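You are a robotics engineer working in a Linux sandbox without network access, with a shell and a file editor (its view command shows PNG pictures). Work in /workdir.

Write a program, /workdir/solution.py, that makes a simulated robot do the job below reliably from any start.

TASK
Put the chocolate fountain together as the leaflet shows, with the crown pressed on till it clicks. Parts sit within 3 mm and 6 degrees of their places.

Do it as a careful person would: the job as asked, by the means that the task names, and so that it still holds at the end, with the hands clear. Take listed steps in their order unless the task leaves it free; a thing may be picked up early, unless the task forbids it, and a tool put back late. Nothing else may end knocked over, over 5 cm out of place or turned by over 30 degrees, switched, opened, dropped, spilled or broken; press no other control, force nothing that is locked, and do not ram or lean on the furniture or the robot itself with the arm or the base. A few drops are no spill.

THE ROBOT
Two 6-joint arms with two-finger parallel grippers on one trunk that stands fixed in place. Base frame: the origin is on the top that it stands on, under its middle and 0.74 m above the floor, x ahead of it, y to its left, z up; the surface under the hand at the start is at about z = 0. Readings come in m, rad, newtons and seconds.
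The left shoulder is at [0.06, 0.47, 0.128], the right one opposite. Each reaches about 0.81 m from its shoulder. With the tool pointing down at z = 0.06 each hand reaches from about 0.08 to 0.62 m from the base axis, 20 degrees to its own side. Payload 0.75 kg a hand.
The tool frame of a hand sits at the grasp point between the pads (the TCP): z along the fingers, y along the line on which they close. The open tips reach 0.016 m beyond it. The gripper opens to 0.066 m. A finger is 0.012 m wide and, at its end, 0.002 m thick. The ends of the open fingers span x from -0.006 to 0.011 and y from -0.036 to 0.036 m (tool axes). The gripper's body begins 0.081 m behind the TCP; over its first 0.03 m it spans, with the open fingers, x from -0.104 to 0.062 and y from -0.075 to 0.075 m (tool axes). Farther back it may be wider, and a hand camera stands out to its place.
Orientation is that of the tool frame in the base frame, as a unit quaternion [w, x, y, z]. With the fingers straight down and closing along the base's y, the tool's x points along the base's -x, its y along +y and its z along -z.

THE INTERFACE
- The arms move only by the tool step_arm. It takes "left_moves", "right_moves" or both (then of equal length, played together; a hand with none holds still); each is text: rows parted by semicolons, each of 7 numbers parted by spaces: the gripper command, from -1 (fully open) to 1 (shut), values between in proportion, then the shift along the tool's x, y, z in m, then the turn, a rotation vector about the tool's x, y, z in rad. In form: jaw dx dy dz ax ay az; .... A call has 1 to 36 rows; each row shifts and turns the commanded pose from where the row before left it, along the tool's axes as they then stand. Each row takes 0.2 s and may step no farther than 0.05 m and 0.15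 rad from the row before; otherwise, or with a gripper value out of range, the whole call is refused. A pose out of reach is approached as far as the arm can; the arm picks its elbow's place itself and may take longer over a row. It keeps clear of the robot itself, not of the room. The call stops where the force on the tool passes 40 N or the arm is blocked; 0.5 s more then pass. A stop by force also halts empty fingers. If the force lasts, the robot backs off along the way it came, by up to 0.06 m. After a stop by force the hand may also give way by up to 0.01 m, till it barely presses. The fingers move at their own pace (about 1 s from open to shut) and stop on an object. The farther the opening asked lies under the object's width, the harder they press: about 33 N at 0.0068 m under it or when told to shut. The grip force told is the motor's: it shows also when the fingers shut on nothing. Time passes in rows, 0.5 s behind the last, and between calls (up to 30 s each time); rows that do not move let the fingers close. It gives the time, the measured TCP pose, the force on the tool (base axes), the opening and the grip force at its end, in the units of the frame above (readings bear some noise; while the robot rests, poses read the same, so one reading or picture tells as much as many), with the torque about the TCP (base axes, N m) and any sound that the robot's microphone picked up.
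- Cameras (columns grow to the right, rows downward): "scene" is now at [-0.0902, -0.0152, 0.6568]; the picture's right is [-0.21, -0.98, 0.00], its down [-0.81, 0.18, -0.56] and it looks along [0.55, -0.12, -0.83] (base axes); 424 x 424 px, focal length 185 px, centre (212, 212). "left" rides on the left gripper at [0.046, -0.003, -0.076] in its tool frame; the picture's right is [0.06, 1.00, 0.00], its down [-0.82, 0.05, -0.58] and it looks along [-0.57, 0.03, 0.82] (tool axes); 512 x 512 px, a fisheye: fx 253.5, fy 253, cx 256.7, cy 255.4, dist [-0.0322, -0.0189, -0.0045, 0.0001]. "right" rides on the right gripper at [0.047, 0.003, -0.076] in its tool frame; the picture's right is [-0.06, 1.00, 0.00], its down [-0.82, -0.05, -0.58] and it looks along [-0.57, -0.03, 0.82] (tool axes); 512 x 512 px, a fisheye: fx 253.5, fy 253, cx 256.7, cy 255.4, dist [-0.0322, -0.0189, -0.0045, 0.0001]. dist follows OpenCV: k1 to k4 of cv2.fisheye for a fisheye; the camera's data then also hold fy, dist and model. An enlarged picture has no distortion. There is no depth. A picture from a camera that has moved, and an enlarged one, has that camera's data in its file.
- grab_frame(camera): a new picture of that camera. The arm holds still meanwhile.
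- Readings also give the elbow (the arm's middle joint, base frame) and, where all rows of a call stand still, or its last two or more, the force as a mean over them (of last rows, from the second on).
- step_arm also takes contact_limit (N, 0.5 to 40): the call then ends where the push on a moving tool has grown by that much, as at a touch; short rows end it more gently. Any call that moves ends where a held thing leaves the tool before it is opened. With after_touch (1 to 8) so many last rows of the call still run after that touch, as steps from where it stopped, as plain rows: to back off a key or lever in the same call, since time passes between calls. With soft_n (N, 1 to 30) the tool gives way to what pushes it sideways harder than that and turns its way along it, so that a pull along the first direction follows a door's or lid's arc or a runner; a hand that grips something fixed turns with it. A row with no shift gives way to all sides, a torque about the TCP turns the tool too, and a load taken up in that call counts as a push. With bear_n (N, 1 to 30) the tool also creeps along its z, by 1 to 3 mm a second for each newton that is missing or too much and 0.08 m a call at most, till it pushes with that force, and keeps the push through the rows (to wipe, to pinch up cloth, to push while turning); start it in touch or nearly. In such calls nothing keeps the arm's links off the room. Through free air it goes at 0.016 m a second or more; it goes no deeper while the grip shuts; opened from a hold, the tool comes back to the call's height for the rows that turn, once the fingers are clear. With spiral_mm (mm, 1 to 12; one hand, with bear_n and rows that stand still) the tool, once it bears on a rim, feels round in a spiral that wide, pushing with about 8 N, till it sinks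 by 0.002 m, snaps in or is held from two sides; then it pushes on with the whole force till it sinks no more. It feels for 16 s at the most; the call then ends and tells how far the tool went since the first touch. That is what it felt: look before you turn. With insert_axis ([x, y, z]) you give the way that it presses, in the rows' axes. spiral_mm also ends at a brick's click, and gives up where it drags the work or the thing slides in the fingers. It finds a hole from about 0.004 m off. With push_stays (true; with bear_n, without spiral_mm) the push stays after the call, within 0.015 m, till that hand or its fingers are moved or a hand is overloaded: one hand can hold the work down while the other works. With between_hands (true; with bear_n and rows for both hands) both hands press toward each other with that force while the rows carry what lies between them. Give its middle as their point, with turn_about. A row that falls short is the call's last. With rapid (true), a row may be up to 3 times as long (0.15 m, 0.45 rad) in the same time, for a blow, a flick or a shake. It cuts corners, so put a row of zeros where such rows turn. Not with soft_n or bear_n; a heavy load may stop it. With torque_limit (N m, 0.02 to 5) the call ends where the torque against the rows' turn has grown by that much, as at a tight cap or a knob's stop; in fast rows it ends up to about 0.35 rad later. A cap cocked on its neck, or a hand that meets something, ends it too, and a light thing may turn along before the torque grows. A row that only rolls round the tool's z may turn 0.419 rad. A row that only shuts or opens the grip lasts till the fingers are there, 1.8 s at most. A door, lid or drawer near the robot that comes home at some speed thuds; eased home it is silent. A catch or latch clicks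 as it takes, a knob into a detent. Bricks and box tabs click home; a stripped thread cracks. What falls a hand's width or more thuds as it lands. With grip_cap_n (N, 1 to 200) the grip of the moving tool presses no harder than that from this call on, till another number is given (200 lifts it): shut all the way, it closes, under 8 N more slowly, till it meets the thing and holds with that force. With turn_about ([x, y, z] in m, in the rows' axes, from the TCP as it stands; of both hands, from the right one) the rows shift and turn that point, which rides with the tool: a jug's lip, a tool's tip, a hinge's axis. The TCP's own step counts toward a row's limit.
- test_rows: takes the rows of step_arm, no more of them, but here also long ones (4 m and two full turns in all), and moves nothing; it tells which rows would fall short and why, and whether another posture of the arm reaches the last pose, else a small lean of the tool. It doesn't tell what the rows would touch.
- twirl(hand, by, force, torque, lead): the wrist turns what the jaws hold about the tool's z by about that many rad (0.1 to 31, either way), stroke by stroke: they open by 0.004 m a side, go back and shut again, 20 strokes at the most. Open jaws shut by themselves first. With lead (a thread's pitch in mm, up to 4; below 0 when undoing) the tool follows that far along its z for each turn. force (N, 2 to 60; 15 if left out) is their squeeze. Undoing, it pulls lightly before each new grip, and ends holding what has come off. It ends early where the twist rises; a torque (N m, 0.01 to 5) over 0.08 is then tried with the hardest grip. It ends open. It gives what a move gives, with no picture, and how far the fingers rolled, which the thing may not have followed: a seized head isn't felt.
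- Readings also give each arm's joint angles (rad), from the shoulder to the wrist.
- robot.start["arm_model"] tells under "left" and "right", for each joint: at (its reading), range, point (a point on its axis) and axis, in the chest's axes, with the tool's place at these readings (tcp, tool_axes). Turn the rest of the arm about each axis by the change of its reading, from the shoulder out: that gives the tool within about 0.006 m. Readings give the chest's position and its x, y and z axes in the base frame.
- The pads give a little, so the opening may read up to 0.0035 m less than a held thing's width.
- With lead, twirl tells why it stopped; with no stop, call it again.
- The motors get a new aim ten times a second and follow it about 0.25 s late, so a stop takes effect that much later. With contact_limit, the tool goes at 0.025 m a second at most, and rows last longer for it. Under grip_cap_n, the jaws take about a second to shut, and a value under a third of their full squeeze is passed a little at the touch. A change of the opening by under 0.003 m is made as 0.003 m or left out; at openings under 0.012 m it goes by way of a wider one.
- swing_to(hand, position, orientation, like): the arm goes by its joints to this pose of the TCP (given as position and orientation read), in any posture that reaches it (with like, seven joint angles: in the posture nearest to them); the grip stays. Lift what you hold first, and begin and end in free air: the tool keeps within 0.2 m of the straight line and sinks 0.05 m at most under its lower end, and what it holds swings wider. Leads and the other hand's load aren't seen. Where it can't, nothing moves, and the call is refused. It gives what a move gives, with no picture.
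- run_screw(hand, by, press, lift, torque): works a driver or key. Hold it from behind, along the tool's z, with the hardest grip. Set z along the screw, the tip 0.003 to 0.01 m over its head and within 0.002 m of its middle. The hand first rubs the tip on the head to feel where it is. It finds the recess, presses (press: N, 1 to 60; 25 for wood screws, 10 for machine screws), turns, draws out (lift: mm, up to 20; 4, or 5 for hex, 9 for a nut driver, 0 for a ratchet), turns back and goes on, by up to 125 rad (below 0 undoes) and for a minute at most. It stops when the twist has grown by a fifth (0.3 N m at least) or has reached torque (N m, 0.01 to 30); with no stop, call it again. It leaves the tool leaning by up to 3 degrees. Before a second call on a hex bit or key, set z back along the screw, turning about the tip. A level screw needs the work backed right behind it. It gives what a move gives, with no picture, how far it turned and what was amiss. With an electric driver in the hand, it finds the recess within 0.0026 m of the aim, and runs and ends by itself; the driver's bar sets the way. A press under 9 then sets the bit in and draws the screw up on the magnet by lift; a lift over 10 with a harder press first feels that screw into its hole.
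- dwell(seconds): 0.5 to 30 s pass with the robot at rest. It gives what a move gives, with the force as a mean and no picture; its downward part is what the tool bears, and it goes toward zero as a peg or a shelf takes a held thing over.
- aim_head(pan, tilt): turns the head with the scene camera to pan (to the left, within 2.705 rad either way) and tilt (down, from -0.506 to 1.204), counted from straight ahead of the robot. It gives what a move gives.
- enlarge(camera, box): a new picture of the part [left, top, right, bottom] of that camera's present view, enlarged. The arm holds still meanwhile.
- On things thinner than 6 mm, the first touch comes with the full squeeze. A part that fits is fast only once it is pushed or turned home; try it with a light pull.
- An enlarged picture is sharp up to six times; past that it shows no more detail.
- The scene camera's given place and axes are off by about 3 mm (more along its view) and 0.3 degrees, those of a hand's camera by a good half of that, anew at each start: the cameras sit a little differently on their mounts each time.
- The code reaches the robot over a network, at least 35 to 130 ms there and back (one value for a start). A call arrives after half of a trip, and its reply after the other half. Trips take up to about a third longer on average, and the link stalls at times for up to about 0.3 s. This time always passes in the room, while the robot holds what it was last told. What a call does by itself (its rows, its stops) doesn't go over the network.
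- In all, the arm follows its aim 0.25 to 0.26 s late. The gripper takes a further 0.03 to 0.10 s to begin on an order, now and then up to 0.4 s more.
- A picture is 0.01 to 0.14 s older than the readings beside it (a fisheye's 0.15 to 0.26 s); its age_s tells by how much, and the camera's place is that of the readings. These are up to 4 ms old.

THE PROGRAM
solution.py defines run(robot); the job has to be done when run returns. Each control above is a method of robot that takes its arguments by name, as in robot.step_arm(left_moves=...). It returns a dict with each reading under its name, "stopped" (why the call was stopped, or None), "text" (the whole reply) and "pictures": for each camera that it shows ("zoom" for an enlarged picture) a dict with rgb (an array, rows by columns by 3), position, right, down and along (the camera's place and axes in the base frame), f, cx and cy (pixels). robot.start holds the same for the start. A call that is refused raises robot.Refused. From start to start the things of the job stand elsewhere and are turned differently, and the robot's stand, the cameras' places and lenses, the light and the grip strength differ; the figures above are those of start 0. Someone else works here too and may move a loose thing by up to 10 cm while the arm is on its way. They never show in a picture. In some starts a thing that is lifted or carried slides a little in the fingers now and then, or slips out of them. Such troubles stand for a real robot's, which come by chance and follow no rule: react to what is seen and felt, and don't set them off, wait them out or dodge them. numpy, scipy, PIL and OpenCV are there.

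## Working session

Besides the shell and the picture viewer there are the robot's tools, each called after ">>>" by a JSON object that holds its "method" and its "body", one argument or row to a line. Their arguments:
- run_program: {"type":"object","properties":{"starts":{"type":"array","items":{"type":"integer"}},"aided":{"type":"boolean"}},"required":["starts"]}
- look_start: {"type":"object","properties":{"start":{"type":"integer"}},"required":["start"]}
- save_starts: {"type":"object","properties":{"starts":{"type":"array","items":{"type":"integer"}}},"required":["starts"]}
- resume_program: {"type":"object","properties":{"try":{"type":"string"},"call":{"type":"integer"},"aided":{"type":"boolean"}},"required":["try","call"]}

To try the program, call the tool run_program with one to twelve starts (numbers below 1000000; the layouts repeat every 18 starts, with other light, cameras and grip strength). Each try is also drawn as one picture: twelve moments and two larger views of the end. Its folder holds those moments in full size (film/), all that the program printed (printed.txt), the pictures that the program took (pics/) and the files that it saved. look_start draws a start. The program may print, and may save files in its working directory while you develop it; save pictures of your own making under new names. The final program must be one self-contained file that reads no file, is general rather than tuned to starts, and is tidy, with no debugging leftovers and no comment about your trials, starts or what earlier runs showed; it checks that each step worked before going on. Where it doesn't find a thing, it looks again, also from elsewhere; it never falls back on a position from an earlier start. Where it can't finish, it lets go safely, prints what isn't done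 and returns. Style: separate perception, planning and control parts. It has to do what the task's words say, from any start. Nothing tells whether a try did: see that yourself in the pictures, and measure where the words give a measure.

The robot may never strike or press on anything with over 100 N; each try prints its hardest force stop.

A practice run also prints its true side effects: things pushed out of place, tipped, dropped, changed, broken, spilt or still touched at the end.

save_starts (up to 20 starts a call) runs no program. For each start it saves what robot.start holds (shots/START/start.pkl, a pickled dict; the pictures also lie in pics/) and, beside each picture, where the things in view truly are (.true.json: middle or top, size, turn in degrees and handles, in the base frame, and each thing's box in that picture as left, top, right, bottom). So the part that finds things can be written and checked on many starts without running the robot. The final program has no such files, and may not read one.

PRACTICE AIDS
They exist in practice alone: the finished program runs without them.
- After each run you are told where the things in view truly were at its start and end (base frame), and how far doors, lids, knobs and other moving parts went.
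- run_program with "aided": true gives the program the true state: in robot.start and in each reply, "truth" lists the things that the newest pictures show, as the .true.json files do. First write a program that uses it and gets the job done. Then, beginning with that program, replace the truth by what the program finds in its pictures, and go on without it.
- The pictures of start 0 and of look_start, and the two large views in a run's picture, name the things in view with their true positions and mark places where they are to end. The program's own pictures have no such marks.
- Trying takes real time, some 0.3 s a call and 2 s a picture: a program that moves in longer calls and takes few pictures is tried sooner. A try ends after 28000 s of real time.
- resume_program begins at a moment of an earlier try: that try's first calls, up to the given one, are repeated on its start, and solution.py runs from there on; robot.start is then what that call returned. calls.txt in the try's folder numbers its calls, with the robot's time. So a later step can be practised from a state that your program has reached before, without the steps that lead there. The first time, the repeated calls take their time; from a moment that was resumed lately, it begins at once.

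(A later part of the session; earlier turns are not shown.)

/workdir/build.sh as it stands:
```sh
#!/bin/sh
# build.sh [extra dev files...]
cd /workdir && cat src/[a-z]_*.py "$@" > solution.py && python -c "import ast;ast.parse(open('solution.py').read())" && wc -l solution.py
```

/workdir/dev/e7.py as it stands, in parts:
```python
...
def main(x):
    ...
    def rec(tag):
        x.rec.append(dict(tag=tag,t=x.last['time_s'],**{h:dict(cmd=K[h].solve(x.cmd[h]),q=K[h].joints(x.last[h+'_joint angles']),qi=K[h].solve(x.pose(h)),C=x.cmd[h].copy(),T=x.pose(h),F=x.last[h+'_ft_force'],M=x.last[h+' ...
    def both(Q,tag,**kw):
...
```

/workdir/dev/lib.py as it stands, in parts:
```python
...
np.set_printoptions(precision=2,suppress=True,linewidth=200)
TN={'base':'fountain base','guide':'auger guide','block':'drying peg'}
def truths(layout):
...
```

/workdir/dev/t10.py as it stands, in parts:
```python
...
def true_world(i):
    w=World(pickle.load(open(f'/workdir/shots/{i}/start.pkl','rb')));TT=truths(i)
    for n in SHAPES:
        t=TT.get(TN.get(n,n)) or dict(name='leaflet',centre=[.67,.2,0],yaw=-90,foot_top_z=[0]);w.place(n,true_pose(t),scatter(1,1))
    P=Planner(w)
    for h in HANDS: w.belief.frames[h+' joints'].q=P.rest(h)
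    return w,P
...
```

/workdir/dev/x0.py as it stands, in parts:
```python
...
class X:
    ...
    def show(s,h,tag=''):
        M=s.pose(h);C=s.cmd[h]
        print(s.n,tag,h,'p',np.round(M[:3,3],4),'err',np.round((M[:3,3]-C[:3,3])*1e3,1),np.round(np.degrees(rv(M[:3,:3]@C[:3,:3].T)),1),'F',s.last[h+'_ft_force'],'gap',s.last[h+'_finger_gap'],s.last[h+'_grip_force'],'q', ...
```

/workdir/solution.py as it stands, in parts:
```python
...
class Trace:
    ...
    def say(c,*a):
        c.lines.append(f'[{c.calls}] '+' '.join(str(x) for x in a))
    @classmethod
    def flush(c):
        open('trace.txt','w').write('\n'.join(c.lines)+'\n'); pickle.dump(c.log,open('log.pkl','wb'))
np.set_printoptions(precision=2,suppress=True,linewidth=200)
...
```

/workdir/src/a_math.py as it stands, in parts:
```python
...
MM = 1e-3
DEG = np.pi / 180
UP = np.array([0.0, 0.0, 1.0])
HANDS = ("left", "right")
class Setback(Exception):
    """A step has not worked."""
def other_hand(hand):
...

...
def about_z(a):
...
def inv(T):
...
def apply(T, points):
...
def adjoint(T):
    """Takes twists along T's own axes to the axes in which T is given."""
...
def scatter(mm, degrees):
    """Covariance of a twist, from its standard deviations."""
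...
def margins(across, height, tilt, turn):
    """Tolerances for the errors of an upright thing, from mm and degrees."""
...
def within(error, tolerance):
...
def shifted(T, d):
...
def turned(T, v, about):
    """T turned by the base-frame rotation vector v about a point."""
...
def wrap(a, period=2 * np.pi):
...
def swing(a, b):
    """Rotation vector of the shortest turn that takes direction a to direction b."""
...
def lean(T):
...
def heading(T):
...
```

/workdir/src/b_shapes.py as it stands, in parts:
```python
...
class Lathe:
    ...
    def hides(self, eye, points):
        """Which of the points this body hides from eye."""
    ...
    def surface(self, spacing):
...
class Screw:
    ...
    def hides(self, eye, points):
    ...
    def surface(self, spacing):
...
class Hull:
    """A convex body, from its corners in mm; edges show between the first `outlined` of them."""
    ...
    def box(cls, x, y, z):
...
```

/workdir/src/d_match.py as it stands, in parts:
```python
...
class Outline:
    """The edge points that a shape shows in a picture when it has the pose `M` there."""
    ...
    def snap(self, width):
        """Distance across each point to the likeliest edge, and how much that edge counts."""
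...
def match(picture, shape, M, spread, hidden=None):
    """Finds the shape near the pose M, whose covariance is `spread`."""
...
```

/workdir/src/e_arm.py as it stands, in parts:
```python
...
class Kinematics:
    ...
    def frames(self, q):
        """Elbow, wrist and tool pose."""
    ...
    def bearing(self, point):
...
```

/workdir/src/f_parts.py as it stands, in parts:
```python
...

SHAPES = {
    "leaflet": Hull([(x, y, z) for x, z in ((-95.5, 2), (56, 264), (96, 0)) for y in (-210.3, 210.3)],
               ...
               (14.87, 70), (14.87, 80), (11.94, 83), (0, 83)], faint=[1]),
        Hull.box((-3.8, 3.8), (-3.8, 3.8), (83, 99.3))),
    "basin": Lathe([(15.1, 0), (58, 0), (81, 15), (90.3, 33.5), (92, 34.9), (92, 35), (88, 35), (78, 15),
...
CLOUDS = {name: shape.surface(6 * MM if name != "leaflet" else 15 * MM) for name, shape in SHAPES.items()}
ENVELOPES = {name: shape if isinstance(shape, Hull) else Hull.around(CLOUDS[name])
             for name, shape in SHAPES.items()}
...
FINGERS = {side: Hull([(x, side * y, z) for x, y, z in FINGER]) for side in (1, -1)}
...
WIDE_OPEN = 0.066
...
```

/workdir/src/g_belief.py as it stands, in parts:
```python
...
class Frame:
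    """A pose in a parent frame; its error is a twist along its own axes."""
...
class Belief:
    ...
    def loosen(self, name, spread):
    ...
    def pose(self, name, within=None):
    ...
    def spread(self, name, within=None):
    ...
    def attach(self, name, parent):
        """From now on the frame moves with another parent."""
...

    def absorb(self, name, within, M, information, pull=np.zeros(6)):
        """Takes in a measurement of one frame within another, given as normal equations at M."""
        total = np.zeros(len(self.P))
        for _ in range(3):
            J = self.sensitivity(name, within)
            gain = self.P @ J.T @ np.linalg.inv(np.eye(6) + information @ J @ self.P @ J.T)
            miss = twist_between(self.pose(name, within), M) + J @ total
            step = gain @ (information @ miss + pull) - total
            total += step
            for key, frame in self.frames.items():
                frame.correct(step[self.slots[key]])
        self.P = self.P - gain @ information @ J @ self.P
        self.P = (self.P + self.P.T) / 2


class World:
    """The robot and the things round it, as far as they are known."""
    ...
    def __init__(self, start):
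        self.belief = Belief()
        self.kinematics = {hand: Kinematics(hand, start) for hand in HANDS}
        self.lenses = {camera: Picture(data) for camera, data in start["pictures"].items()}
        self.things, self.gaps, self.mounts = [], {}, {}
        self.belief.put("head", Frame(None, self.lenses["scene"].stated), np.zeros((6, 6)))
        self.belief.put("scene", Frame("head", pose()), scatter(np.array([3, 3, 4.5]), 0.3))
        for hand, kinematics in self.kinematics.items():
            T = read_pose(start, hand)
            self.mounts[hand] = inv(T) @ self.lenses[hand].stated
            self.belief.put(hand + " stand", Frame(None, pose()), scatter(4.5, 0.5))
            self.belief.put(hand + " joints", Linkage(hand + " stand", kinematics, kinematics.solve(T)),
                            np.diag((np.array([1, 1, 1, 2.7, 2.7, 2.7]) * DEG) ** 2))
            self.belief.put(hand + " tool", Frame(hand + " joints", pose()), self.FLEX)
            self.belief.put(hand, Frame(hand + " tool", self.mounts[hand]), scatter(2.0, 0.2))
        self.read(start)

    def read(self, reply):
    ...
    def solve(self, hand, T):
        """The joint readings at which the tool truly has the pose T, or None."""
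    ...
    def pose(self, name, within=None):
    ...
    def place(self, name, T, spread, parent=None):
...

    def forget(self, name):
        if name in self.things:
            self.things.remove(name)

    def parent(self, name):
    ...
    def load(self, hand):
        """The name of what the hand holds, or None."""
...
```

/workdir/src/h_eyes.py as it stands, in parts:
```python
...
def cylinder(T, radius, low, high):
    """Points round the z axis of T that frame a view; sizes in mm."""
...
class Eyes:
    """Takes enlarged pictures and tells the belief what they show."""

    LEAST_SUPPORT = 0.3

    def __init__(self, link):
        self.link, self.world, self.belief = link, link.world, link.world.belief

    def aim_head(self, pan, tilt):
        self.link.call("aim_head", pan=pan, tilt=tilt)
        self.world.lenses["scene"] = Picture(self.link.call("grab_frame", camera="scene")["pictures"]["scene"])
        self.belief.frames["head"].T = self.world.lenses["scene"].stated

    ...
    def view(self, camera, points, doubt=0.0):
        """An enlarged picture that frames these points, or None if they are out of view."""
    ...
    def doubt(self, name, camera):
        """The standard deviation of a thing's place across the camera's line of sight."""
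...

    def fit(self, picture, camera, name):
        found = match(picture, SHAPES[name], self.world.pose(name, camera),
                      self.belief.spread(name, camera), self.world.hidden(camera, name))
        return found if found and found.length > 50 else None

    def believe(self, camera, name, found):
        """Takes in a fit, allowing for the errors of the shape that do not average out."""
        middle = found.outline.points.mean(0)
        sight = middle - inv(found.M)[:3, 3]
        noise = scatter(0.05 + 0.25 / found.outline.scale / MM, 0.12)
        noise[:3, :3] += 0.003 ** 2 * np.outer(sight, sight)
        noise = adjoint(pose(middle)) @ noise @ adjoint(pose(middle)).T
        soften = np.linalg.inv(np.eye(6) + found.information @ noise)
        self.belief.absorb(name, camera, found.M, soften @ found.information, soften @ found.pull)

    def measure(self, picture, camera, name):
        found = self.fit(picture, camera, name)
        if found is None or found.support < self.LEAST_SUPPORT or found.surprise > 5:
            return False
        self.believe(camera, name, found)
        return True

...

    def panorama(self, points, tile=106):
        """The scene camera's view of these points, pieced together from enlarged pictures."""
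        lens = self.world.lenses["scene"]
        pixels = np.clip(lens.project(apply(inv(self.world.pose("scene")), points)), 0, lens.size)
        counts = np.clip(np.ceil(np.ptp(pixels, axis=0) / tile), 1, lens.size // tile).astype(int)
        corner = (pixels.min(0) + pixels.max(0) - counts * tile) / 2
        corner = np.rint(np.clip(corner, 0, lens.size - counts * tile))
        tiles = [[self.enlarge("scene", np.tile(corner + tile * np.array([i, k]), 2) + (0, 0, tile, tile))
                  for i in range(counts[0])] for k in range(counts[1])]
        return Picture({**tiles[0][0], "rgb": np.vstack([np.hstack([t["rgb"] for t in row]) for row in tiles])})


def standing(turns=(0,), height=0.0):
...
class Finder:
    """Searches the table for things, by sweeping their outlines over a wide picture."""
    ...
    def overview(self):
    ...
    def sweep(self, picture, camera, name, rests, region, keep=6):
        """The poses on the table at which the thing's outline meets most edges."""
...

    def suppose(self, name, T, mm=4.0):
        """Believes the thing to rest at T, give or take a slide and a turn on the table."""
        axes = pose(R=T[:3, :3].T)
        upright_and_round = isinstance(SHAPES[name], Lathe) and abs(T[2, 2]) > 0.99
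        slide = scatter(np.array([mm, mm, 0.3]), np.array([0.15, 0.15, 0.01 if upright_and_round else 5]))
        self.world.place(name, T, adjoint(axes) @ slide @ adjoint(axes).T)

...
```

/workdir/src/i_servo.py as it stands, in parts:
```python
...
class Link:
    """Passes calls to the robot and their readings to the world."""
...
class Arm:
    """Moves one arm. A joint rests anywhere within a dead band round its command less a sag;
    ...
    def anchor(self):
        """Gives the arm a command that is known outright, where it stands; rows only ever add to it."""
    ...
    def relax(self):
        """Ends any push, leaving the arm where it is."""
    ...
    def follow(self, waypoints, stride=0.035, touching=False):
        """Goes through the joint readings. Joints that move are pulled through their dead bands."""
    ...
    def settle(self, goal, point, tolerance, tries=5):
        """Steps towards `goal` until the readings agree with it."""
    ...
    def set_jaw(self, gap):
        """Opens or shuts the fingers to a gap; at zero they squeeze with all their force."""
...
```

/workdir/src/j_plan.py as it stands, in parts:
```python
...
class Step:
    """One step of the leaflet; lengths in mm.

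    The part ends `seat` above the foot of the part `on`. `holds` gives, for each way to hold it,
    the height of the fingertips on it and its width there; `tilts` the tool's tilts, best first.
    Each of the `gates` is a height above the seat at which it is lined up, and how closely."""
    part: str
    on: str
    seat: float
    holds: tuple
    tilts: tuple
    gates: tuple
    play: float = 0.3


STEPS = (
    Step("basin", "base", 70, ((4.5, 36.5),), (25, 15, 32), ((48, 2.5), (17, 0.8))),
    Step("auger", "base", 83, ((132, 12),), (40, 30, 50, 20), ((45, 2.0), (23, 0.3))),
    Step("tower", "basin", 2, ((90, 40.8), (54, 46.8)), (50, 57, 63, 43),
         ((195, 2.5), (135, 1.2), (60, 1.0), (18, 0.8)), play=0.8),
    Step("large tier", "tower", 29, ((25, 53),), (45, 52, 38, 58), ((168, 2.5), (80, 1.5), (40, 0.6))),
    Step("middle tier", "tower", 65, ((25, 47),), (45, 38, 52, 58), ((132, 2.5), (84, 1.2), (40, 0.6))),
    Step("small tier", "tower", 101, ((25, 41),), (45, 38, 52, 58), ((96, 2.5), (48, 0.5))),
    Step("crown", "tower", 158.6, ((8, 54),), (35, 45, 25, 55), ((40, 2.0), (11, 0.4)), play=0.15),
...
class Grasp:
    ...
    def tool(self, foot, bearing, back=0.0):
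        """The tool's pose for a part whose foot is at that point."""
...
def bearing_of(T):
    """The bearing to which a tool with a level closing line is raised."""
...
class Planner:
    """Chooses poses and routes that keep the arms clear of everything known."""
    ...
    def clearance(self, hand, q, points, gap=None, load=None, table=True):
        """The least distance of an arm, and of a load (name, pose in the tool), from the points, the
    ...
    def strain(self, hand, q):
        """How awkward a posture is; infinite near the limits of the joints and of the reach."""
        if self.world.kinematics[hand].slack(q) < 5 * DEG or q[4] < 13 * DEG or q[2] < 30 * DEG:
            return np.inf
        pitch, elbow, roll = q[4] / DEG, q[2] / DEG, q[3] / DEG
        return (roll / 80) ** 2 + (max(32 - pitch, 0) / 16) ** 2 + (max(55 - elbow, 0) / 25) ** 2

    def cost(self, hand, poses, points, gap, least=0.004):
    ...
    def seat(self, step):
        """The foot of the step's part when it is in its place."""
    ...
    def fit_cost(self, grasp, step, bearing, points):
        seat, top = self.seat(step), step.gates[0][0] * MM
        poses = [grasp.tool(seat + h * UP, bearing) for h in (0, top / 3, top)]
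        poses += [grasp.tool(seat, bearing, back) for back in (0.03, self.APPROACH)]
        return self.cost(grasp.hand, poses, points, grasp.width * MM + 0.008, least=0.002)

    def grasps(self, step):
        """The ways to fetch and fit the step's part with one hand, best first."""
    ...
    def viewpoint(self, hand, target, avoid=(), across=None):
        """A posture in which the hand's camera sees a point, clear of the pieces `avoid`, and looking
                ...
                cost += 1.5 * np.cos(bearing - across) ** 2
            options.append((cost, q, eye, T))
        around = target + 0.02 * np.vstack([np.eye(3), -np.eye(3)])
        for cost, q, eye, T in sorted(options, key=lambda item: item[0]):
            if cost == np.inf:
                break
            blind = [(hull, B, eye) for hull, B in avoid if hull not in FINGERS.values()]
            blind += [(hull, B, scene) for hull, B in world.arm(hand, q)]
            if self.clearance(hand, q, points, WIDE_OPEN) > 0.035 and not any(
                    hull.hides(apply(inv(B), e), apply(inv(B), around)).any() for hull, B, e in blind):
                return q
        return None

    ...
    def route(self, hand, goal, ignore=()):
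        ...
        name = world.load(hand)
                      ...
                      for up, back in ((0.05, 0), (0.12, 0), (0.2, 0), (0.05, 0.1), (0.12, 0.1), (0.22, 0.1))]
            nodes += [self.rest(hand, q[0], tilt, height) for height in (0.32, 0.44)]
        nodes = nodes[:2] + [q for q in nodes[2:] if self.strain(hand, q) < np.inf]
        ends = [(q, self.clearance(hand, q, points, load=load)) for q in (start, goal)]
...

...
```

```bash
cd /workdir && python - <<'E'
s=open('/workdir/src/j_plan.py').read()
s=s.replace('''        pitch, elbow, roll = q[4] / DEG, q[2] / DEG, q[3] / DEG
        return (roll / 80) ** 2 + (max(32 - pitch, 0) / 16) ** 2 + (max(55 - elbow, 0) / 25) ** 2
''','''        elbow, roll, pitch, spin = q[2:] / DEG
        return ((roll / 90) ** 2 + (spin / 150) ** 2 + (max(32 - pitch, 0) / 16) ** 2
                + (max(55 - elbow, 0) / 25) ** 2)
''')
s=s.replace('''            nodes += [self.rest(hand, q[0], tilt, height) for height in (0.32, 0.44)]
''','''            aside = wrap(bearing_of(T) - world.kinematics[hand].bearing(T[:3, 3]))
            if abs(aside) > 45 * DEG:
                nodes += [world.solve(hand, shifted(turned(T, -share * aside * UP, T[:3, 3]), up * UP))
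                          for share, up in ((0.3, 0.12), (0.3, 0.2), (0.6, 0.2), (0.6, 0.28))]
            nodes += [self.rest(hand, q[0], tilt, height) for height in (0.32, 0.44)]
''')
s=s.replace('''        return self.cost(grasp.hand, poses, points, grasp.width * MM + 0.008, least=0.002)
''','''        cost = self.cost(grasp.hand, poses, points, grasp.width * MM + 0.008, least=0.002)
        if cost < np.inf:
            pieces = self.world.arm(grasp.hand, self.world.solve(grasp.hand, poses[1]))
            cost += 0.7 * self.blocks(pieces, self.world.pose("scene")[:3, 3], seat + 0.03 * UP)
        return cost

    @staticmethod
    def blocks(pieces, eye, target):
        """Whether any of the pieces, fingers aside, is in the way of a view."""
        around = target + 0.02 * np.vstack([np.eye(3), -np.eye(3)])
        return any(hull.hides(apply(inv(T), eye), apply(inv(T), around)).any()
                   for hull, T in pieces if hull not in FINGERS.values())
''')
s=s.replace('''        around = target + 0.02 * np.vstack([np.eye(3), -np.eye(3)])
        for cost, q, eye, T in sorted(options, key=lambda item: item[0]):
            if cost == np.inf:
                break
            blind = [(hull, B, eye) for hull, B in avoid if hull not in FINGERS.values()]
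            blind += [(hull, B, scene) for hull, B in world.arm(hand, q)]
            if self.clearance(hand, q, points, WIDE_OPEN) > 0.035 and not any(
                    hull.hides(apply(inv(B), e), apply(inv(B), around)).any() for hull, B, e in blind):
                return q
''','''        for cost, q, eye in sorted(options, key=lambda item: item[0]):
            if (cost < np.inf and self.clearance(hand, q, points, WIDE_OPEN) > 0.035
                    and not self.blocks(avoid, eye, target) and not self.blocks(world.arm(hand, q), scene, target)):
                return q
''').replace("options.append((cost, q, eye, T))","options.append((cost, q, eye))")
s=s.replace('''    Each of the `gates` is a height above the seat at which it is lined up, and how closely."""''','''    Each of the `gates` is a height above the seat at which it is lined up, and how closely.
    Its bore begins at the height `mouth`, and leaves it `play` to the sides when it is seated."""''')
s=s.replace('''    play: float = 0.3
''','''    mouth: float = 0.0
    play: float = 0.3
''')
s=s.replace("((168, 2.5), (80, 1.5), (40, 0.6)))","((168, 2.5), (80, 1.5), (40, 0.6)), 21)").replace("((132, 2.5), (84, 1.2), (40, 0.6)))","((132, 2.5), (84, 1.2), (40, 0.6)), 21)").replace("((96, 2.5), (48, 0.5)))","((96, 2.5), (48, 0.5)), 21)")
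open('/workdir/src/j_plan.py','w').write(s)

s=open('/workdir/src/h_eyes.py').read()
a=s.index('    def fit(self, picture, camera, name):');b=s.index('    def believe(')
s=s[:a]+'''    def fit(self, picture, camera, name, leap=0):
        """The thing's outline in the picture, if need be after a leap with that covariance."""
        found = match(picture, SHAPES[name], self.world.pose(name, camera),
                      self.belief.spread(name, camera) + leap, self.world.hidden(camera, name))
        return found if found and found.length > 50 and found.surprise < 5 else None

'''+s[b:]
a=s.index('    def measure(self');b=s.index('    def panorama(')
s=s[:a]+'''    def measure(self, picture, camera, name, leap=None):
        """Fits one thing. If it matches poorly, it may have made a leap with that covariance."""
        found = self.fit(picture, camera, name)
        support = found.support if found else 0
        if leap is not None and support < self.GOOD_SUPPORT:
            wider = self.fit(picture, camera, name, leap)
            if wider and wider.support > max(support + 0.08, self.FAIR_SUPPORT):
                self.belief.loosen(name, leap)
                found, support = wider, wider.support
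        if support < self.LEAST_SUPPORT:
            return False
        self.believe(camera, name, found)
        return True

    def look(self, camera, names, frame=None, leaps={}):
        """Measures the things in one picture, which frames the first of them unless other points
        are given. Returns the names of those that it shows."""
        if frame is None:
            frame = apply(self.world.pose(names[0]), CLOUDS[names[0]][::7])
        picture = self.view(camera, frame, max(self.doubt(name, camera) for name in names))
        if picture is None:
            return []
        sizes = {name: len(Outline(picture, SHAPES[name], self.world.pose(name, camera),
                                   self.world.hidden(camera, name))) for name in names}
        return [name for name in sorted(names, key=lambda name: -sizes[name])
                if sizes[name] >= 12 and self.measure(picture, camera, name, leaps.get(name))]

    def find_turn(self, camera, name, feature, period):
        """Finds how a thing that is round but for one feature is turned about its axis."""
        picture = self.view(camera, apply(self.world.pose(name), feature.surface(10 * MM)))
        if picture is None or not self.measure(picture, camera, name):
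            return False
        M, hidden = self.world.pose(name, camera), self.world.hidden(camera, name)
        turns = [pose(R=about_z(a)) for a in np.arange(0, period, 4 * DEG)]
        outlines = [Outline(picture, feature, M @ turn, hidden, gap=2) for turn in turns]
        scores = [outline.snap(outline.grain)[1].mean() if len(outline) else 0 for outline in outlines]
        self.belief.turn(name, turns[np.argmax(scores)])
        self.belief.loosen(name, scatter(0, np.array([0, 0, 4])))
        return True

'''+s[b:]
s=s.replace("    LEAST_SUPPORT = 0.3\n","    LEAST_SUPPORT, FAIR_SUPPORT, GOOD_SUPPORT = 0.3, 0.42, 0.55\n")
a=s.index('    def suppose(')
s=s[:a]+'''    def suppose(self, name, T, degrees=5.0):
        """Believes the thing to rest at T, give or take a slide and a turn on the table."""
        self.world.place(name, T, self.world.slide(name, 4, degrees, T) + scatter(0.3, np.array([0.15, 0.15, 0])))

    def best(self, picture, camera, name, candidates, degrees=5.0):
        """The candidates, fitted to the picture and ranked by how well it bears them out."""
        ranked = []
        for T in candidates:
            self.suppose(name, T, degrees)
            found = self.eyes.fit(picture, camera, name)
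            if found:
                ranked.append((found.support * found.outline.share ** 0.2, T, found))
        self.world.forget(name)
        return sorted(ranked, key=lambda item: -item[0])

    def find(self, picture, camera, name, rests=None, region=None):
        """Puts the thing into the world if the picture shows it and a closer one confirms that."""
        candidates = self.sweep(picture, camera, name, rests or self.RESTS.get(name, standing()),
                                self.TABLE if region is None else region)
        for score, T, found in self.best(picture, camera, name, candidates)[:2]:
            if score < self.eyes.FAIR_SUPPORT:
                break
            self.suppose(name, T)
            self.eyes.believe(camera, name, found)
            if self.eyes.look(camera, [name]):
                return True
        self.world.forget(name)
        return False

    def find_on_peg(self, camera):
        """Finds the auger on its drying peg, which keeps it square to the block."""
        if "block" not in self.world.things:
            return False
        seats = standing((0, 90, 180, 270), 14 * MM)
        candidates = [self.world.pose("block") @ seat for seat in seats]
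        picture = self.eyes.view(camera, apply(candidates[0], CLOUDS["auger"]), 3 * MM)
        for score, T, _ in (self.best(picture, camera, "auger", candidates, 2)[:1] if picture else []):
            if score > self.eyes.LEAST_SUPPORT:
                self.world.place("auger", inv(self.world.pose("block")) @ T, scatter(0.4, 1.0), "block")
                return self.eyes.measure(picture, camera, "auger")
        return False


'''
open('/workdir/src/h_eyes.py','w').write(s)

s=open('/workdir/src/g_belief.py').read()
s=s.replace('''    def absorb(self, name''','''    def turn(self, name, turn):
        """Renames a frame's axes, as for a round thing that is found to be turned otherwise."""
        change = np.eye(len(self.P))
        change[self.slots[name], self.slots[name]] = adjoint(inv(turn))
        self.frames[name].T = self.frames[name].T @ turn
        self.P = change @ self.P @ change.T

    def absorb(self, name''')
s=s.replace('''    def forget(self, name):''','''    def slide(self, name, mm, degrees, T=None):
        """The covariance of a slide and a turn of a thing on the table."""
        T = self.pose(name) if T is None else T
        if isinstance(SHAPES[name], Lathe) and abs(T[2, 2]) > 0.99:
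            degrees = 0
        axes = adjoint(pose(R=T[:3, :3].T))
        return axes @ scatter(np.array([mm, mm, 0]), np.array([0, 0, degrees])) @ axes.T

    @staticmethod
    def wobble(name, mm, degrees, height=0.0):
        """The covariance of a shift of a thing and of a turn about the point at that height (mm)."""
        about = adjoint(pose(UP * height * MM))
        spin = 0 if isinstance(SHAPES[name], Lathe) else 0.3 * degrees
        return about @ scatter(mm, np.array([degrees, degrees, spin])) @ about.T

    def forget(self, name):''')
open('/workdir/src/g_belief.py','w').write(s)

s=open('/workdir/src/f_parts.py').read()
s=s.replace('''SHAPES = {''','''SHAFT = Hull.box((-3.8, 3.8), (-3.8, 3.8), (83, 99.3))
SHAPES = {''').replace("        Hull.box((-3.8, 3.8), (-3.8, 3.8), (83, 99.3))),","        SHAFT),")
open('/workdir/src/f_parts.py','w').write(s)
E
cat > src/k_job.py <<'E'
# ======================================================================================
# Control: the job
# ======================================================================================

class Workshop:
    """What all steps share: the robot's arms and eyes, the planner, and the parts fitted so far."""

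    def __init__(self, robot):
        self.world = World(robot.start)
        self.belief, self.link = self.world.belief, Link(robot, self.world)
        self.eyes, self.planner = Eyes(self.link), Planner(self.world)
        self.finder = Finder(self.eyes)
        self.arms = {hand: Arm(self.link, hand) for hand in HANDS}
        self.stack = ["base"]

    def travel(self, hand, goal):
        route = None if goal is None else self.planner.route(hand, goal)
        if route is None:
            raise Setback(f"no clear way for the {hand} arm")
        if not self.arms[hand].follow(route):
            raise Setback(f"the {hand} arm was stopped on its way")

    def park(self, hand):
        rest = self.planner.rest(hand)
        if np.abs(self.arms[hand].q - rest).max() > 5 * DEG:
            self.travel(hand, rest)

    def survey(self):
        """Folds the arms out of view and finds everything."""
        for hand, arm in self.arms.items():
            arm.anchor()
            raised = self.world.solve(hand, shifted(self.world.tool(hand), 0.04 * UP))
            arm.follow([q for q in (raised, self.planner.rest(hand, arm.q[0]), self.planner.rest(hand))
                        if q is not None])
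        self.eyes.aim_head(0.0, 1.05)
        picture = self.finder.overview()
        for name in ("base", "basin", "leaflet", "large tier", "middle tier", "small tier", "block", "tower",
                     "crown", "guide"):
            self.finder.find(picture, "scene", name)
        self.finder.find_on_peg("scene")
        self.eyes.find_turn("scene", "base", SHAFT, 90 * DEG)


class Fitting:
    """One attempt to fetch a part and fit it."""

    def __init__(self, shop, step, grasp):
        self.shop, self.step, self.grasp = shop, step, grasp
        self.world, self.belief, self.eyes = shop.world, shop.belief, shop.eyes
        self.part, self.hand, self.arm = step.part, grasp.hand, shop.arms[grasp.hand]
        self.tool, self.watcher = self.hand + " tool", None

    def run(self):
        self.fetch()
        self.carry()
        self.insert()
        self.let_go()

    def sight(self):
        """Looks at the part with the hand's camera, before it is gripped."""
        mover = self.world.parent(self.part) or self.part
        names = list(dict.fromkeys([self.part, mover]))
        frame = np.vstack([apply(self.world.pose(name), CLOUDS[name][::7]) for name in names])
        if self.part not in self.eyes.look(self.hand, names, frame, {mover: self.world.slide(mover, 15, 10)}):
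            raise Setback(f"the {self.part} is not where it was")

    def fetch(self):
        def target(back):
            return self.grasp.tool(self.world.pose(self.part)[:3, 3], self.grasp.fetch, back)

        self.shop.park(other_hand(self.hand))
        self.arm.set_jaw(self.grasp.opening)
        self.shop.travel(self.hand, self.world.solve(self.hand, target(Planner.APPROACH)))
        for back, tolerance in ((0.035, margins(2, 2, 1.5, 3)), (0, margins(1.2, 1.2, 1, 3))):
            self.sight()
            self.arm.settle(target(back), np.zeros(3), tolerance)
        self.sight()
        self.arm.settle(target(0), np.zeros(3), margins(1.0, 1.2, 1, 3))
        self.arm.set_jaw(0)
        if abs(self.world.gaps[self.hand] / MM - self.grasp.width + 1.5) > 4:
            raise Setback(f"the fingers have not got the {self.part}")
        self.take_hold()
        self.arm.step(shifted(self.world.tool(self.hand), 0.04 * UP), np.zeros(3), margins(1, 2, 1, 3))
        self.check_hold(2, 3)

    def take_hold(self):
        """From now on the part moves with the tool, midway between the fingers."""
        self.belief.loosen(self.part, self.world.wobble(self.part, 1.5, 1.5, self.grasp.tips + 8))
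        self.belief.attach(self.part, self.tool)
        G, point = self.world.pose(self.part, self.tool), UP * (self.grasp.tips + 8) * MM
        h = np.r_[G[1, :3], np.cross(point, G[1, :3])] / (0.4 * MM)
        self.belief.absorb(self.part, self.tool, G, np.outer(h, h), -h * apply(G, point)[1] / (0.4 * MM))

    def check_hold(self, mm, degrees, others=()):
        """Looks at how the part lies in the fingers, as it may have slid by about so much."""
        height = self.grasp.tips + 8
        self.belief.loosen(self.part, self.world.wobble(self.part, mm, degrees, height))
        frame = cylinder(self.world.pose(self.part), min(ENVELOPES[self.part].reach / MM, 40), -15, 45)
        leaps = {self.part: self.world.wobble(self.part, 5, 8, height)}
        if self.part not in self.eyes.look(self.hand, [self.part, *others], frame, leaps):
            raise Setback(f"the {self.part} is not seen in the hand")

    def goal(self, height):
        """The tool's pose that holds the part upright so far (m) above its seat."""
        back = self.world.pose(self.tool, self.part)
        yaw = self.grasp.fit - bearing_of(back)
        if self.part == "auger":
            yaw += wrap(heading(self.world.pose("base")) - yaw, np.pi / 2)
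        mouth = apply(self.world.pose(self.step.on), UP * ((self.step.seat + self.step.mouth) * MM + height))
        return pose(mouth - UP * self.step.mouth * MM, about_z(yaw)) @ back

    def mouth(self):
        """The mouth of the part's bore, in the tool's frame."""
        return apply(self.world.pose(self.part, self.tool), UP * self.step.mouth * MM)

    def height(self):
        """How far the part is above its seat."""
        return self.world.pose(self.part, self.step.on)[2, 3] - self.step.seat * MM

    def tolerance(self, across):
        slender = self.part in ("tower", "auger")
        return margins(across, 2.0, 0.5 if slender else 1.0, 1.0 if self.part == "auger" else 8)

    def carry(self):
        """Takes the part to its first gate, and the other hand's camera to where it can watch."""
        shop, other = self.shop, other_hand(self.hand)
        shop.travel(self.hand, self.world.solve(self.hand, self.goal(self.step.gates[0][0] * MM)))
        self.check_hold(3, 4)
        seated = self.goal(0)
        postures = [self.world.solve(self.hand, T) for T in (seated, seated @ pose((0, 0, -Planner.APPROACH)))]
        avoid = [piece for q in postures if q is not None for piece in self.world.arm(self.hand, q)]
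        target = shop.planner.seat(self.step) + UP * (self.step.gates[-1][0] + self.step.mouth) * MM
        viewpoint = shop.planner.viewpoint(other, target, avoid, self.grasp.fit)
        if viewpoint is not None:
            shop.arms[other].set_jaw(WIDE_OPEN)
            shop.travel(other, viewpoint)
            self.watcher = other

    def observe(self):
        """Looks at the part and what it is to go on, with all cameras."""
        stack = self.shop.stack
        self.check_hold(0.7, 0.7, stack)
        radius = np.abs(ENVELOPES[self.part].corners[:, 0]).max() / MM
        frame = cylinder(self.world.pose(self.part), np.clip(radius, 25, 60), -45, 45)
        for camera in filter(None, ("scene", self.watcher)):
            self.eyes.look(camera, [self.part] + stack, frame)

    def line_up(self, height, across):
        tolerance = self.tolerance(across)
        for _ in range(5):
            self.observe()
            error = self.arm.error(self.goal(height), self.mouth())
            if within(error, tolerance):
                return
            near = within(error, margins(2 * across, 4, 2, 10))
            if self.arm.settle(self.goal(height), self.mouth(), 0.8 * tolerance) and near:
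                return

    def lower(self, height, across):
        """Lowers the part in short strokes; tells whether it got down to that height."""
        strokes = int((self.height() - height) / 0.024) + 1
        for aim in np.linspace(self.height(), height, strokes + 1)[1:]:
            self.arm.step(self.goal(aim), self.mouth(), self.tolerance(across), stride=0.005, touching=aim < 0)
            if self.height() > max(aim, 0) + 0.003:
                return False
        return True

    def insert(self):
        gates = [(height * MM, across) for height, across in self.step.gates]
        for (height, across), (below, _) in zip(gates, gates[1:] + [(-0.003, 0)]):
            for _ in range(4):
                self.line_up(height, across)
                if self.lower(below, across):
                    break
                self.belief.loosen(self.tool, scatter(1, 0.3))
                self.observe()
                self.arm.step(self.goal(height), self.mouth(), self.tolerance(across))
            else:
                raise Setback(f"the {self.part} does not go down")
        self.belief.loosen(self.tool, scatter(1, 0.3))
        self.observe()

    def let_go(self):
        self.arm.relax()
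        self.arm.set_jaw(min((self.grasp.width + 12) * MM, WIDE_OPEN))
        self.belief.attach(self.part, self.step.on)
        self.belief.loosen(self.part, self.world.wobble(self.part, 1.0, 1.0))
        self.arm.step(self.world.tool(self.hand) @ pose((0, 0, -Planner.APPROACH)), np.zeros(3), margins(1, 1, 1, 3))
        for camera in filter(None, (self.hand, "scene", self.watcher)):
            self.eyes.look(camera, [self.part] + self.shop.stack)
        T = self.world.pose(self.part, self.step.on)
        if np.linalg.norm(T[:3, 3] - UP * self.step.seat * MM) > 2.5 * MM or lean(T) > 4 * DEG:
            raise Setback(f"the {self.part} is not seated")
        self.shop.stack.append(self.part)


def run(robot):
    shop = Workshop(robot)
    shop.survey()
    for step in STEPS:
        Fitting(shop, step, shop.planner.grasps(step)[0]).run()
    for hand in HANDS:
        shop.park(hand)
E
cat > dev/trace.py <<'E'


# ---- development only ----
import pickle, json, os, traceback, time as _time
class Trace:
    lines=[]; calls=0; log=[]; pic=None; t0=_time.time(); base=0; truth={}; fits=[]
    @classmethod
    def say(c,*a):
        c.lines.append(f'[{c.calls}] '+' '.join(str(x) for x in a))
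    @classmethod
    def flush(c):
        c.save_pic();open('trace.txt','w').write('\n'.join(c.lines)+'\n'); pickle.dump(c.log,open('log.pkl','wb'));pickle.dump(c.fits,open('fits.pkl','wb'))
    @classmethod
    def save_pic(c):
        if c.pic is not None: cv2.imwrite('o_%04d_%s.jpg'%(c.pic[0],c.pic[1]),c.pic[3][...,::-1],[1,80]);c.pic=None
np.set_printoptions(precision=2,suppress=True,linewidth=200)
def _wrap(cls,name):
    def deco(f):
        old=getattr(cls,name);setattr(cls,name,lambda self,*a,**k:f(old,self,*a,**k))
    return deco
def _u(e): return np.r_[e[:3]/MM,e[3:]/DEG]
@_wrap(Link,'call')
def _(old,self,control,**kw):
    r=old(self,control,**kw);Trace.calls+=1
    Trace.log.append(dict(n=Trace.calls,call=control,kw=kw,reply={k:v for k,v in r.items() if k!='pictures'},cams={c:{k:v for k,v in p.items() if k!='rgb'} for c,p in r['pictures'].items()}))
    for t in r.get('truth',[]): Trace.truth[t['name']]=t
    if r['stopped']: Trace.say('STOPPED',r['stopped'])
    for l in r['text'].split('\n'):
        if any(w in l.lower() for w in ('click','thud','sound','crack','heard')): Trace.say('SOUND',l)
    return r
@_wrap(Eyes,'fit')
def _(old,self,picture,camera,name,*a):
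    M0=self.world.pose(name,camera);f=old(self,picture,camera,name,*a)
    if picture.size[0]<600:
        if Trace.pic is None or Trace.pic[2] is not picture:
            Trace.save_pic();k=700/picture.size[0]
            Trace.pic=(Trace.calls,camera,picture,cv2.resize((255*(picture.rgb/255.)**.7).astype(np.uint8),None,fx=k,fy=k,interpolation=cv2.INTER_CUBIC))
            cv2.putText(Trace.pic[3],'%d %s'%(Trace.calls,camera),(5,20),0,.7,(255,255,0),2)
        o=f.outline if f else Outline(picture,SHAPES[name],M0,self.world.hidden(camera,name));k=700/picture.size[0]
        if len(o):
            for u,w in zip(o.pixels,o.snap(o.grain)[1]): cv2.circle(Trace.pic[3],tuple(np.rint(((u+.5)*k-.5)*8).astype(int)),9,((0,255,0) if w>.2 else (255,0,0)) if f else (0,128,255),-1,cv2.LINE_AA,3)
        if f: Trace.fits.append(dict(n=Trace.calls,camera=camera,name=name,M=f.M,support=f.support,held=self.world.parent(name),others={n:self.world.pose(n,camera) for n in self.world.things},tools={h:(self.world.pose(h+' tool',camera),self.world.gaps[h]) for h in HANDS}))
    Trace.say('      fit',camera,name,'LEAP' if a else '','none' if not f else 'sup %.2f len %.0f share %.2f surprise %.1f scale %.1f'%(f.support,f.length,f.outline.share,f.surprise,f.outline.scale/1e3),'' if not f else _u(f.twist))
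    return f
@_wrap(Arm,'follow')
def _(old,self,w,*a,**k):
    q0=self.q;r=old(self,w,*a,**k);T=self.kinematics.tool(w[-1]);A=self.kinematics.tool(self.q)
    Trace.say('    move',self.hand,len(w),'dq',(w[-1]-q0)/DEG,'miss',(self.q-w[-1])/DEG,(A[:3,3]-T[:3,3])/MM,'F',self.link.reply.get(self.hand+'_ft_force'));return r
@_wrap(Arm,'set_jaw')
def _(old,self,g):
    old(self,g);Trace.say('    jaw',self.hand,g,self.world.gaps[self.hand],self.link.reply.get(self.hand+'_grip_force'))
@_wrap(Fitting,'observe')
def _(old,self):
    old(self);e=_u(-self.arm.error(self.goal(0),self.mouth()));S=self.belief.spread(self.part,self.step.on)
    Trace.say('  OBS',self.part,'off',e,'sd',_u(np.sqrt(S.diagonal())))
@_wrap(Fitting,'lower')
def _(old,self,h,a):
    Trace.say('  LOWER from',_u(-self.arm.error(self.goal(0),self.mouth())));r=old(self,h,a);Trace.say('  LOWERED',self.part,h/MM,r,_u(-self.arm.error(self.goal(0),self.mouth())));return r
@_wrap(Fitting,'check_hold')
def _(old,self,*a):
    old(self,*a);G=self.world.pose(self.part,self.tool);N=inv(self.grasp.tool(np.zeros(3),0));p=UP*(self.grasp.tips+8)*MM
    Trace.say('    hold',(apply(G,p)-apply(N,p))/MM,swing(N[:3,2],G[:3,2])/DEG,'gap',self.world.gaps[self.hand])
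for _n in ('fetch','carry','insert','let_go'):
    def _mk(n):
        @_wrap(Fitting,n)
        def _(old,self):
            Trace.say('==',n,self.part,self.grasp if n=='fetch' else '','t %.0f'%(_time.time()-Trace.t0))
            try: return old(self)
            finally:
                if n=='let_go':
                    T=self.world.pose(self.part,self.step.on);t=Trace.truth.get({'guide':'auger guide'}.get(self.part,self.part),{})
                    Trace.say('RESULT',self.part,(T[:3,3]-UP*self.step.seat*MM)/MM,'lean %.1f'%(lean(T)/DEG),t.get('foot_top_z'),t.get('centre'),t.get('tilt'))
    _mk(_n)
@_wrap(Fitting,'run')
def _(old,self):
    s=self.shop;robot,reply=s.link.robot,s.link.reply;s.link.robot=s.link.reply=None
    try: pickle.dump(_dump(s),open('state_%04d.pkl'%Trace.calls,'wb'))
    finally: s.link.robot,s.link.reply=robot,reply
    return old(self)
def _dump(s):
    b=s.belief;w=s.world
    return dict(calls=Trace.calls,P=b.P,slots=b.slots,frames={k:(f.parent,f.T,getattr(f,'q',None),getattr(f,'offsets',None)) for k,f in b.frames.items()},things=list(w.things),gaps=w.gaps,mounts=w.mounts,
        lenses={k:(l.size,l.stated,l.focal,l.centre,l.dist) for k,l in w.lenses.items()},kin={h:vars(k) for h,k in w.kinematics.items()},stack=list(s.stack),arms={h:(a.command,a.jaw,a.friction,a.doubt) for h,a in s.arms.items()})
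def _load(robot,d):
    class R: pass
    fake=R();fake.start=pickle.load(open('/workdir/shots/0/start.pkl','rb'));s=Workshop(fake);s.link.robot=robot;s.link.reply=robot.start;b=s.belief;w=s.world
    for h,v in d['kin'].items(): vars(w.kinematics[h]).update(v)
    b.P,b.slots=d['P'],d['slots']
    for k,(p,T,q,o) in d['frames'].items():
        if q is None: b.frames[k]=Frame(p,T)
        else: b.frames[k].q,b.frames[k].offsets=q,o
    w.things,w.gaps,w.mounts,s.stack=d['things'],d['gaps'],d['mounts'],d['stack']
    for k,v in d['lenses'].items(): l=w.lenses[k];l.size,l.stated,l.focal,l.centre,l.dist=v
    for h,v in d['arms'].items(): a=s.arms[h];a.command,a.jaw,a.friction,a.doubt=v
    Trace.calls=d['calls'];return s
_run=run
def run(robot):
    try: _run(robot)
    except Exception: Trace.say('EXC',traceback.format_exc()[-700:])
    finally:
        Trace.say('END t %.0f cpu %.0f'%(_time.time()-Trace.t0,_time.process_time()));Trace.flush()
        print('\n'.join(l[:700] for l in Trace.lines if any(k in l for k in('RESULT','EXC','END','STOPPED','SOUND','SETBACK')))[-1400:])
E
./build.sh dev/trace.py; python dev/t10.py 1 7 | grep -n None
```

```text
1929 solution.py
```

```bash
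cd /workdir && ls && wc -l src/*.py dev/*.py
```

```text
build.sh
dev
mont.py
pics
runs
shots
solution.py
src
start0
tab.py
   128 src/a_math.py
   238 src/b_shapes.py
   104 src/c_picture.py
   168 src/d_match.py
    77 src/e_arm.py
    64 src/f_parts.py
   232 src/g_belief.py
   217 src/h_eyes.py
   163 src/i_servo.py
   233 src/j_plan.py
   203 src/k_job.py
    29 dev/armerr.py
    37 dev/armfit.py
    28 dev/armfit2.py
    35 dev/cal.py
    49 dev/cal2.py
    32 dev/e1.py
    32 dev/e2.py
    29 dev/e3.py
    35 dev/e4.py
    33 dev/e5.py
    28 dev/e6.py
    31 dev/e7.py
    41 dev/gcal.py
    19 dev/grip.py
    24 dev/lib.py
    24 dev/prof.py
    20 dev/rect.py
    15 dev/s1.py
    11 dev/t1.py
    28 dev/t10.py
    19 dev/t2.py
    17 dev/t3.py
    10 dev/t4.py
    24 dev/t5.py
    21 dev/t6.py
    27 dev/t7.py
     7 dev/t8.py
    13 dev/t9.py
   102 dev/trace.py
    21 dev/util.py
    78 dev/x0.py
  2746 total
```

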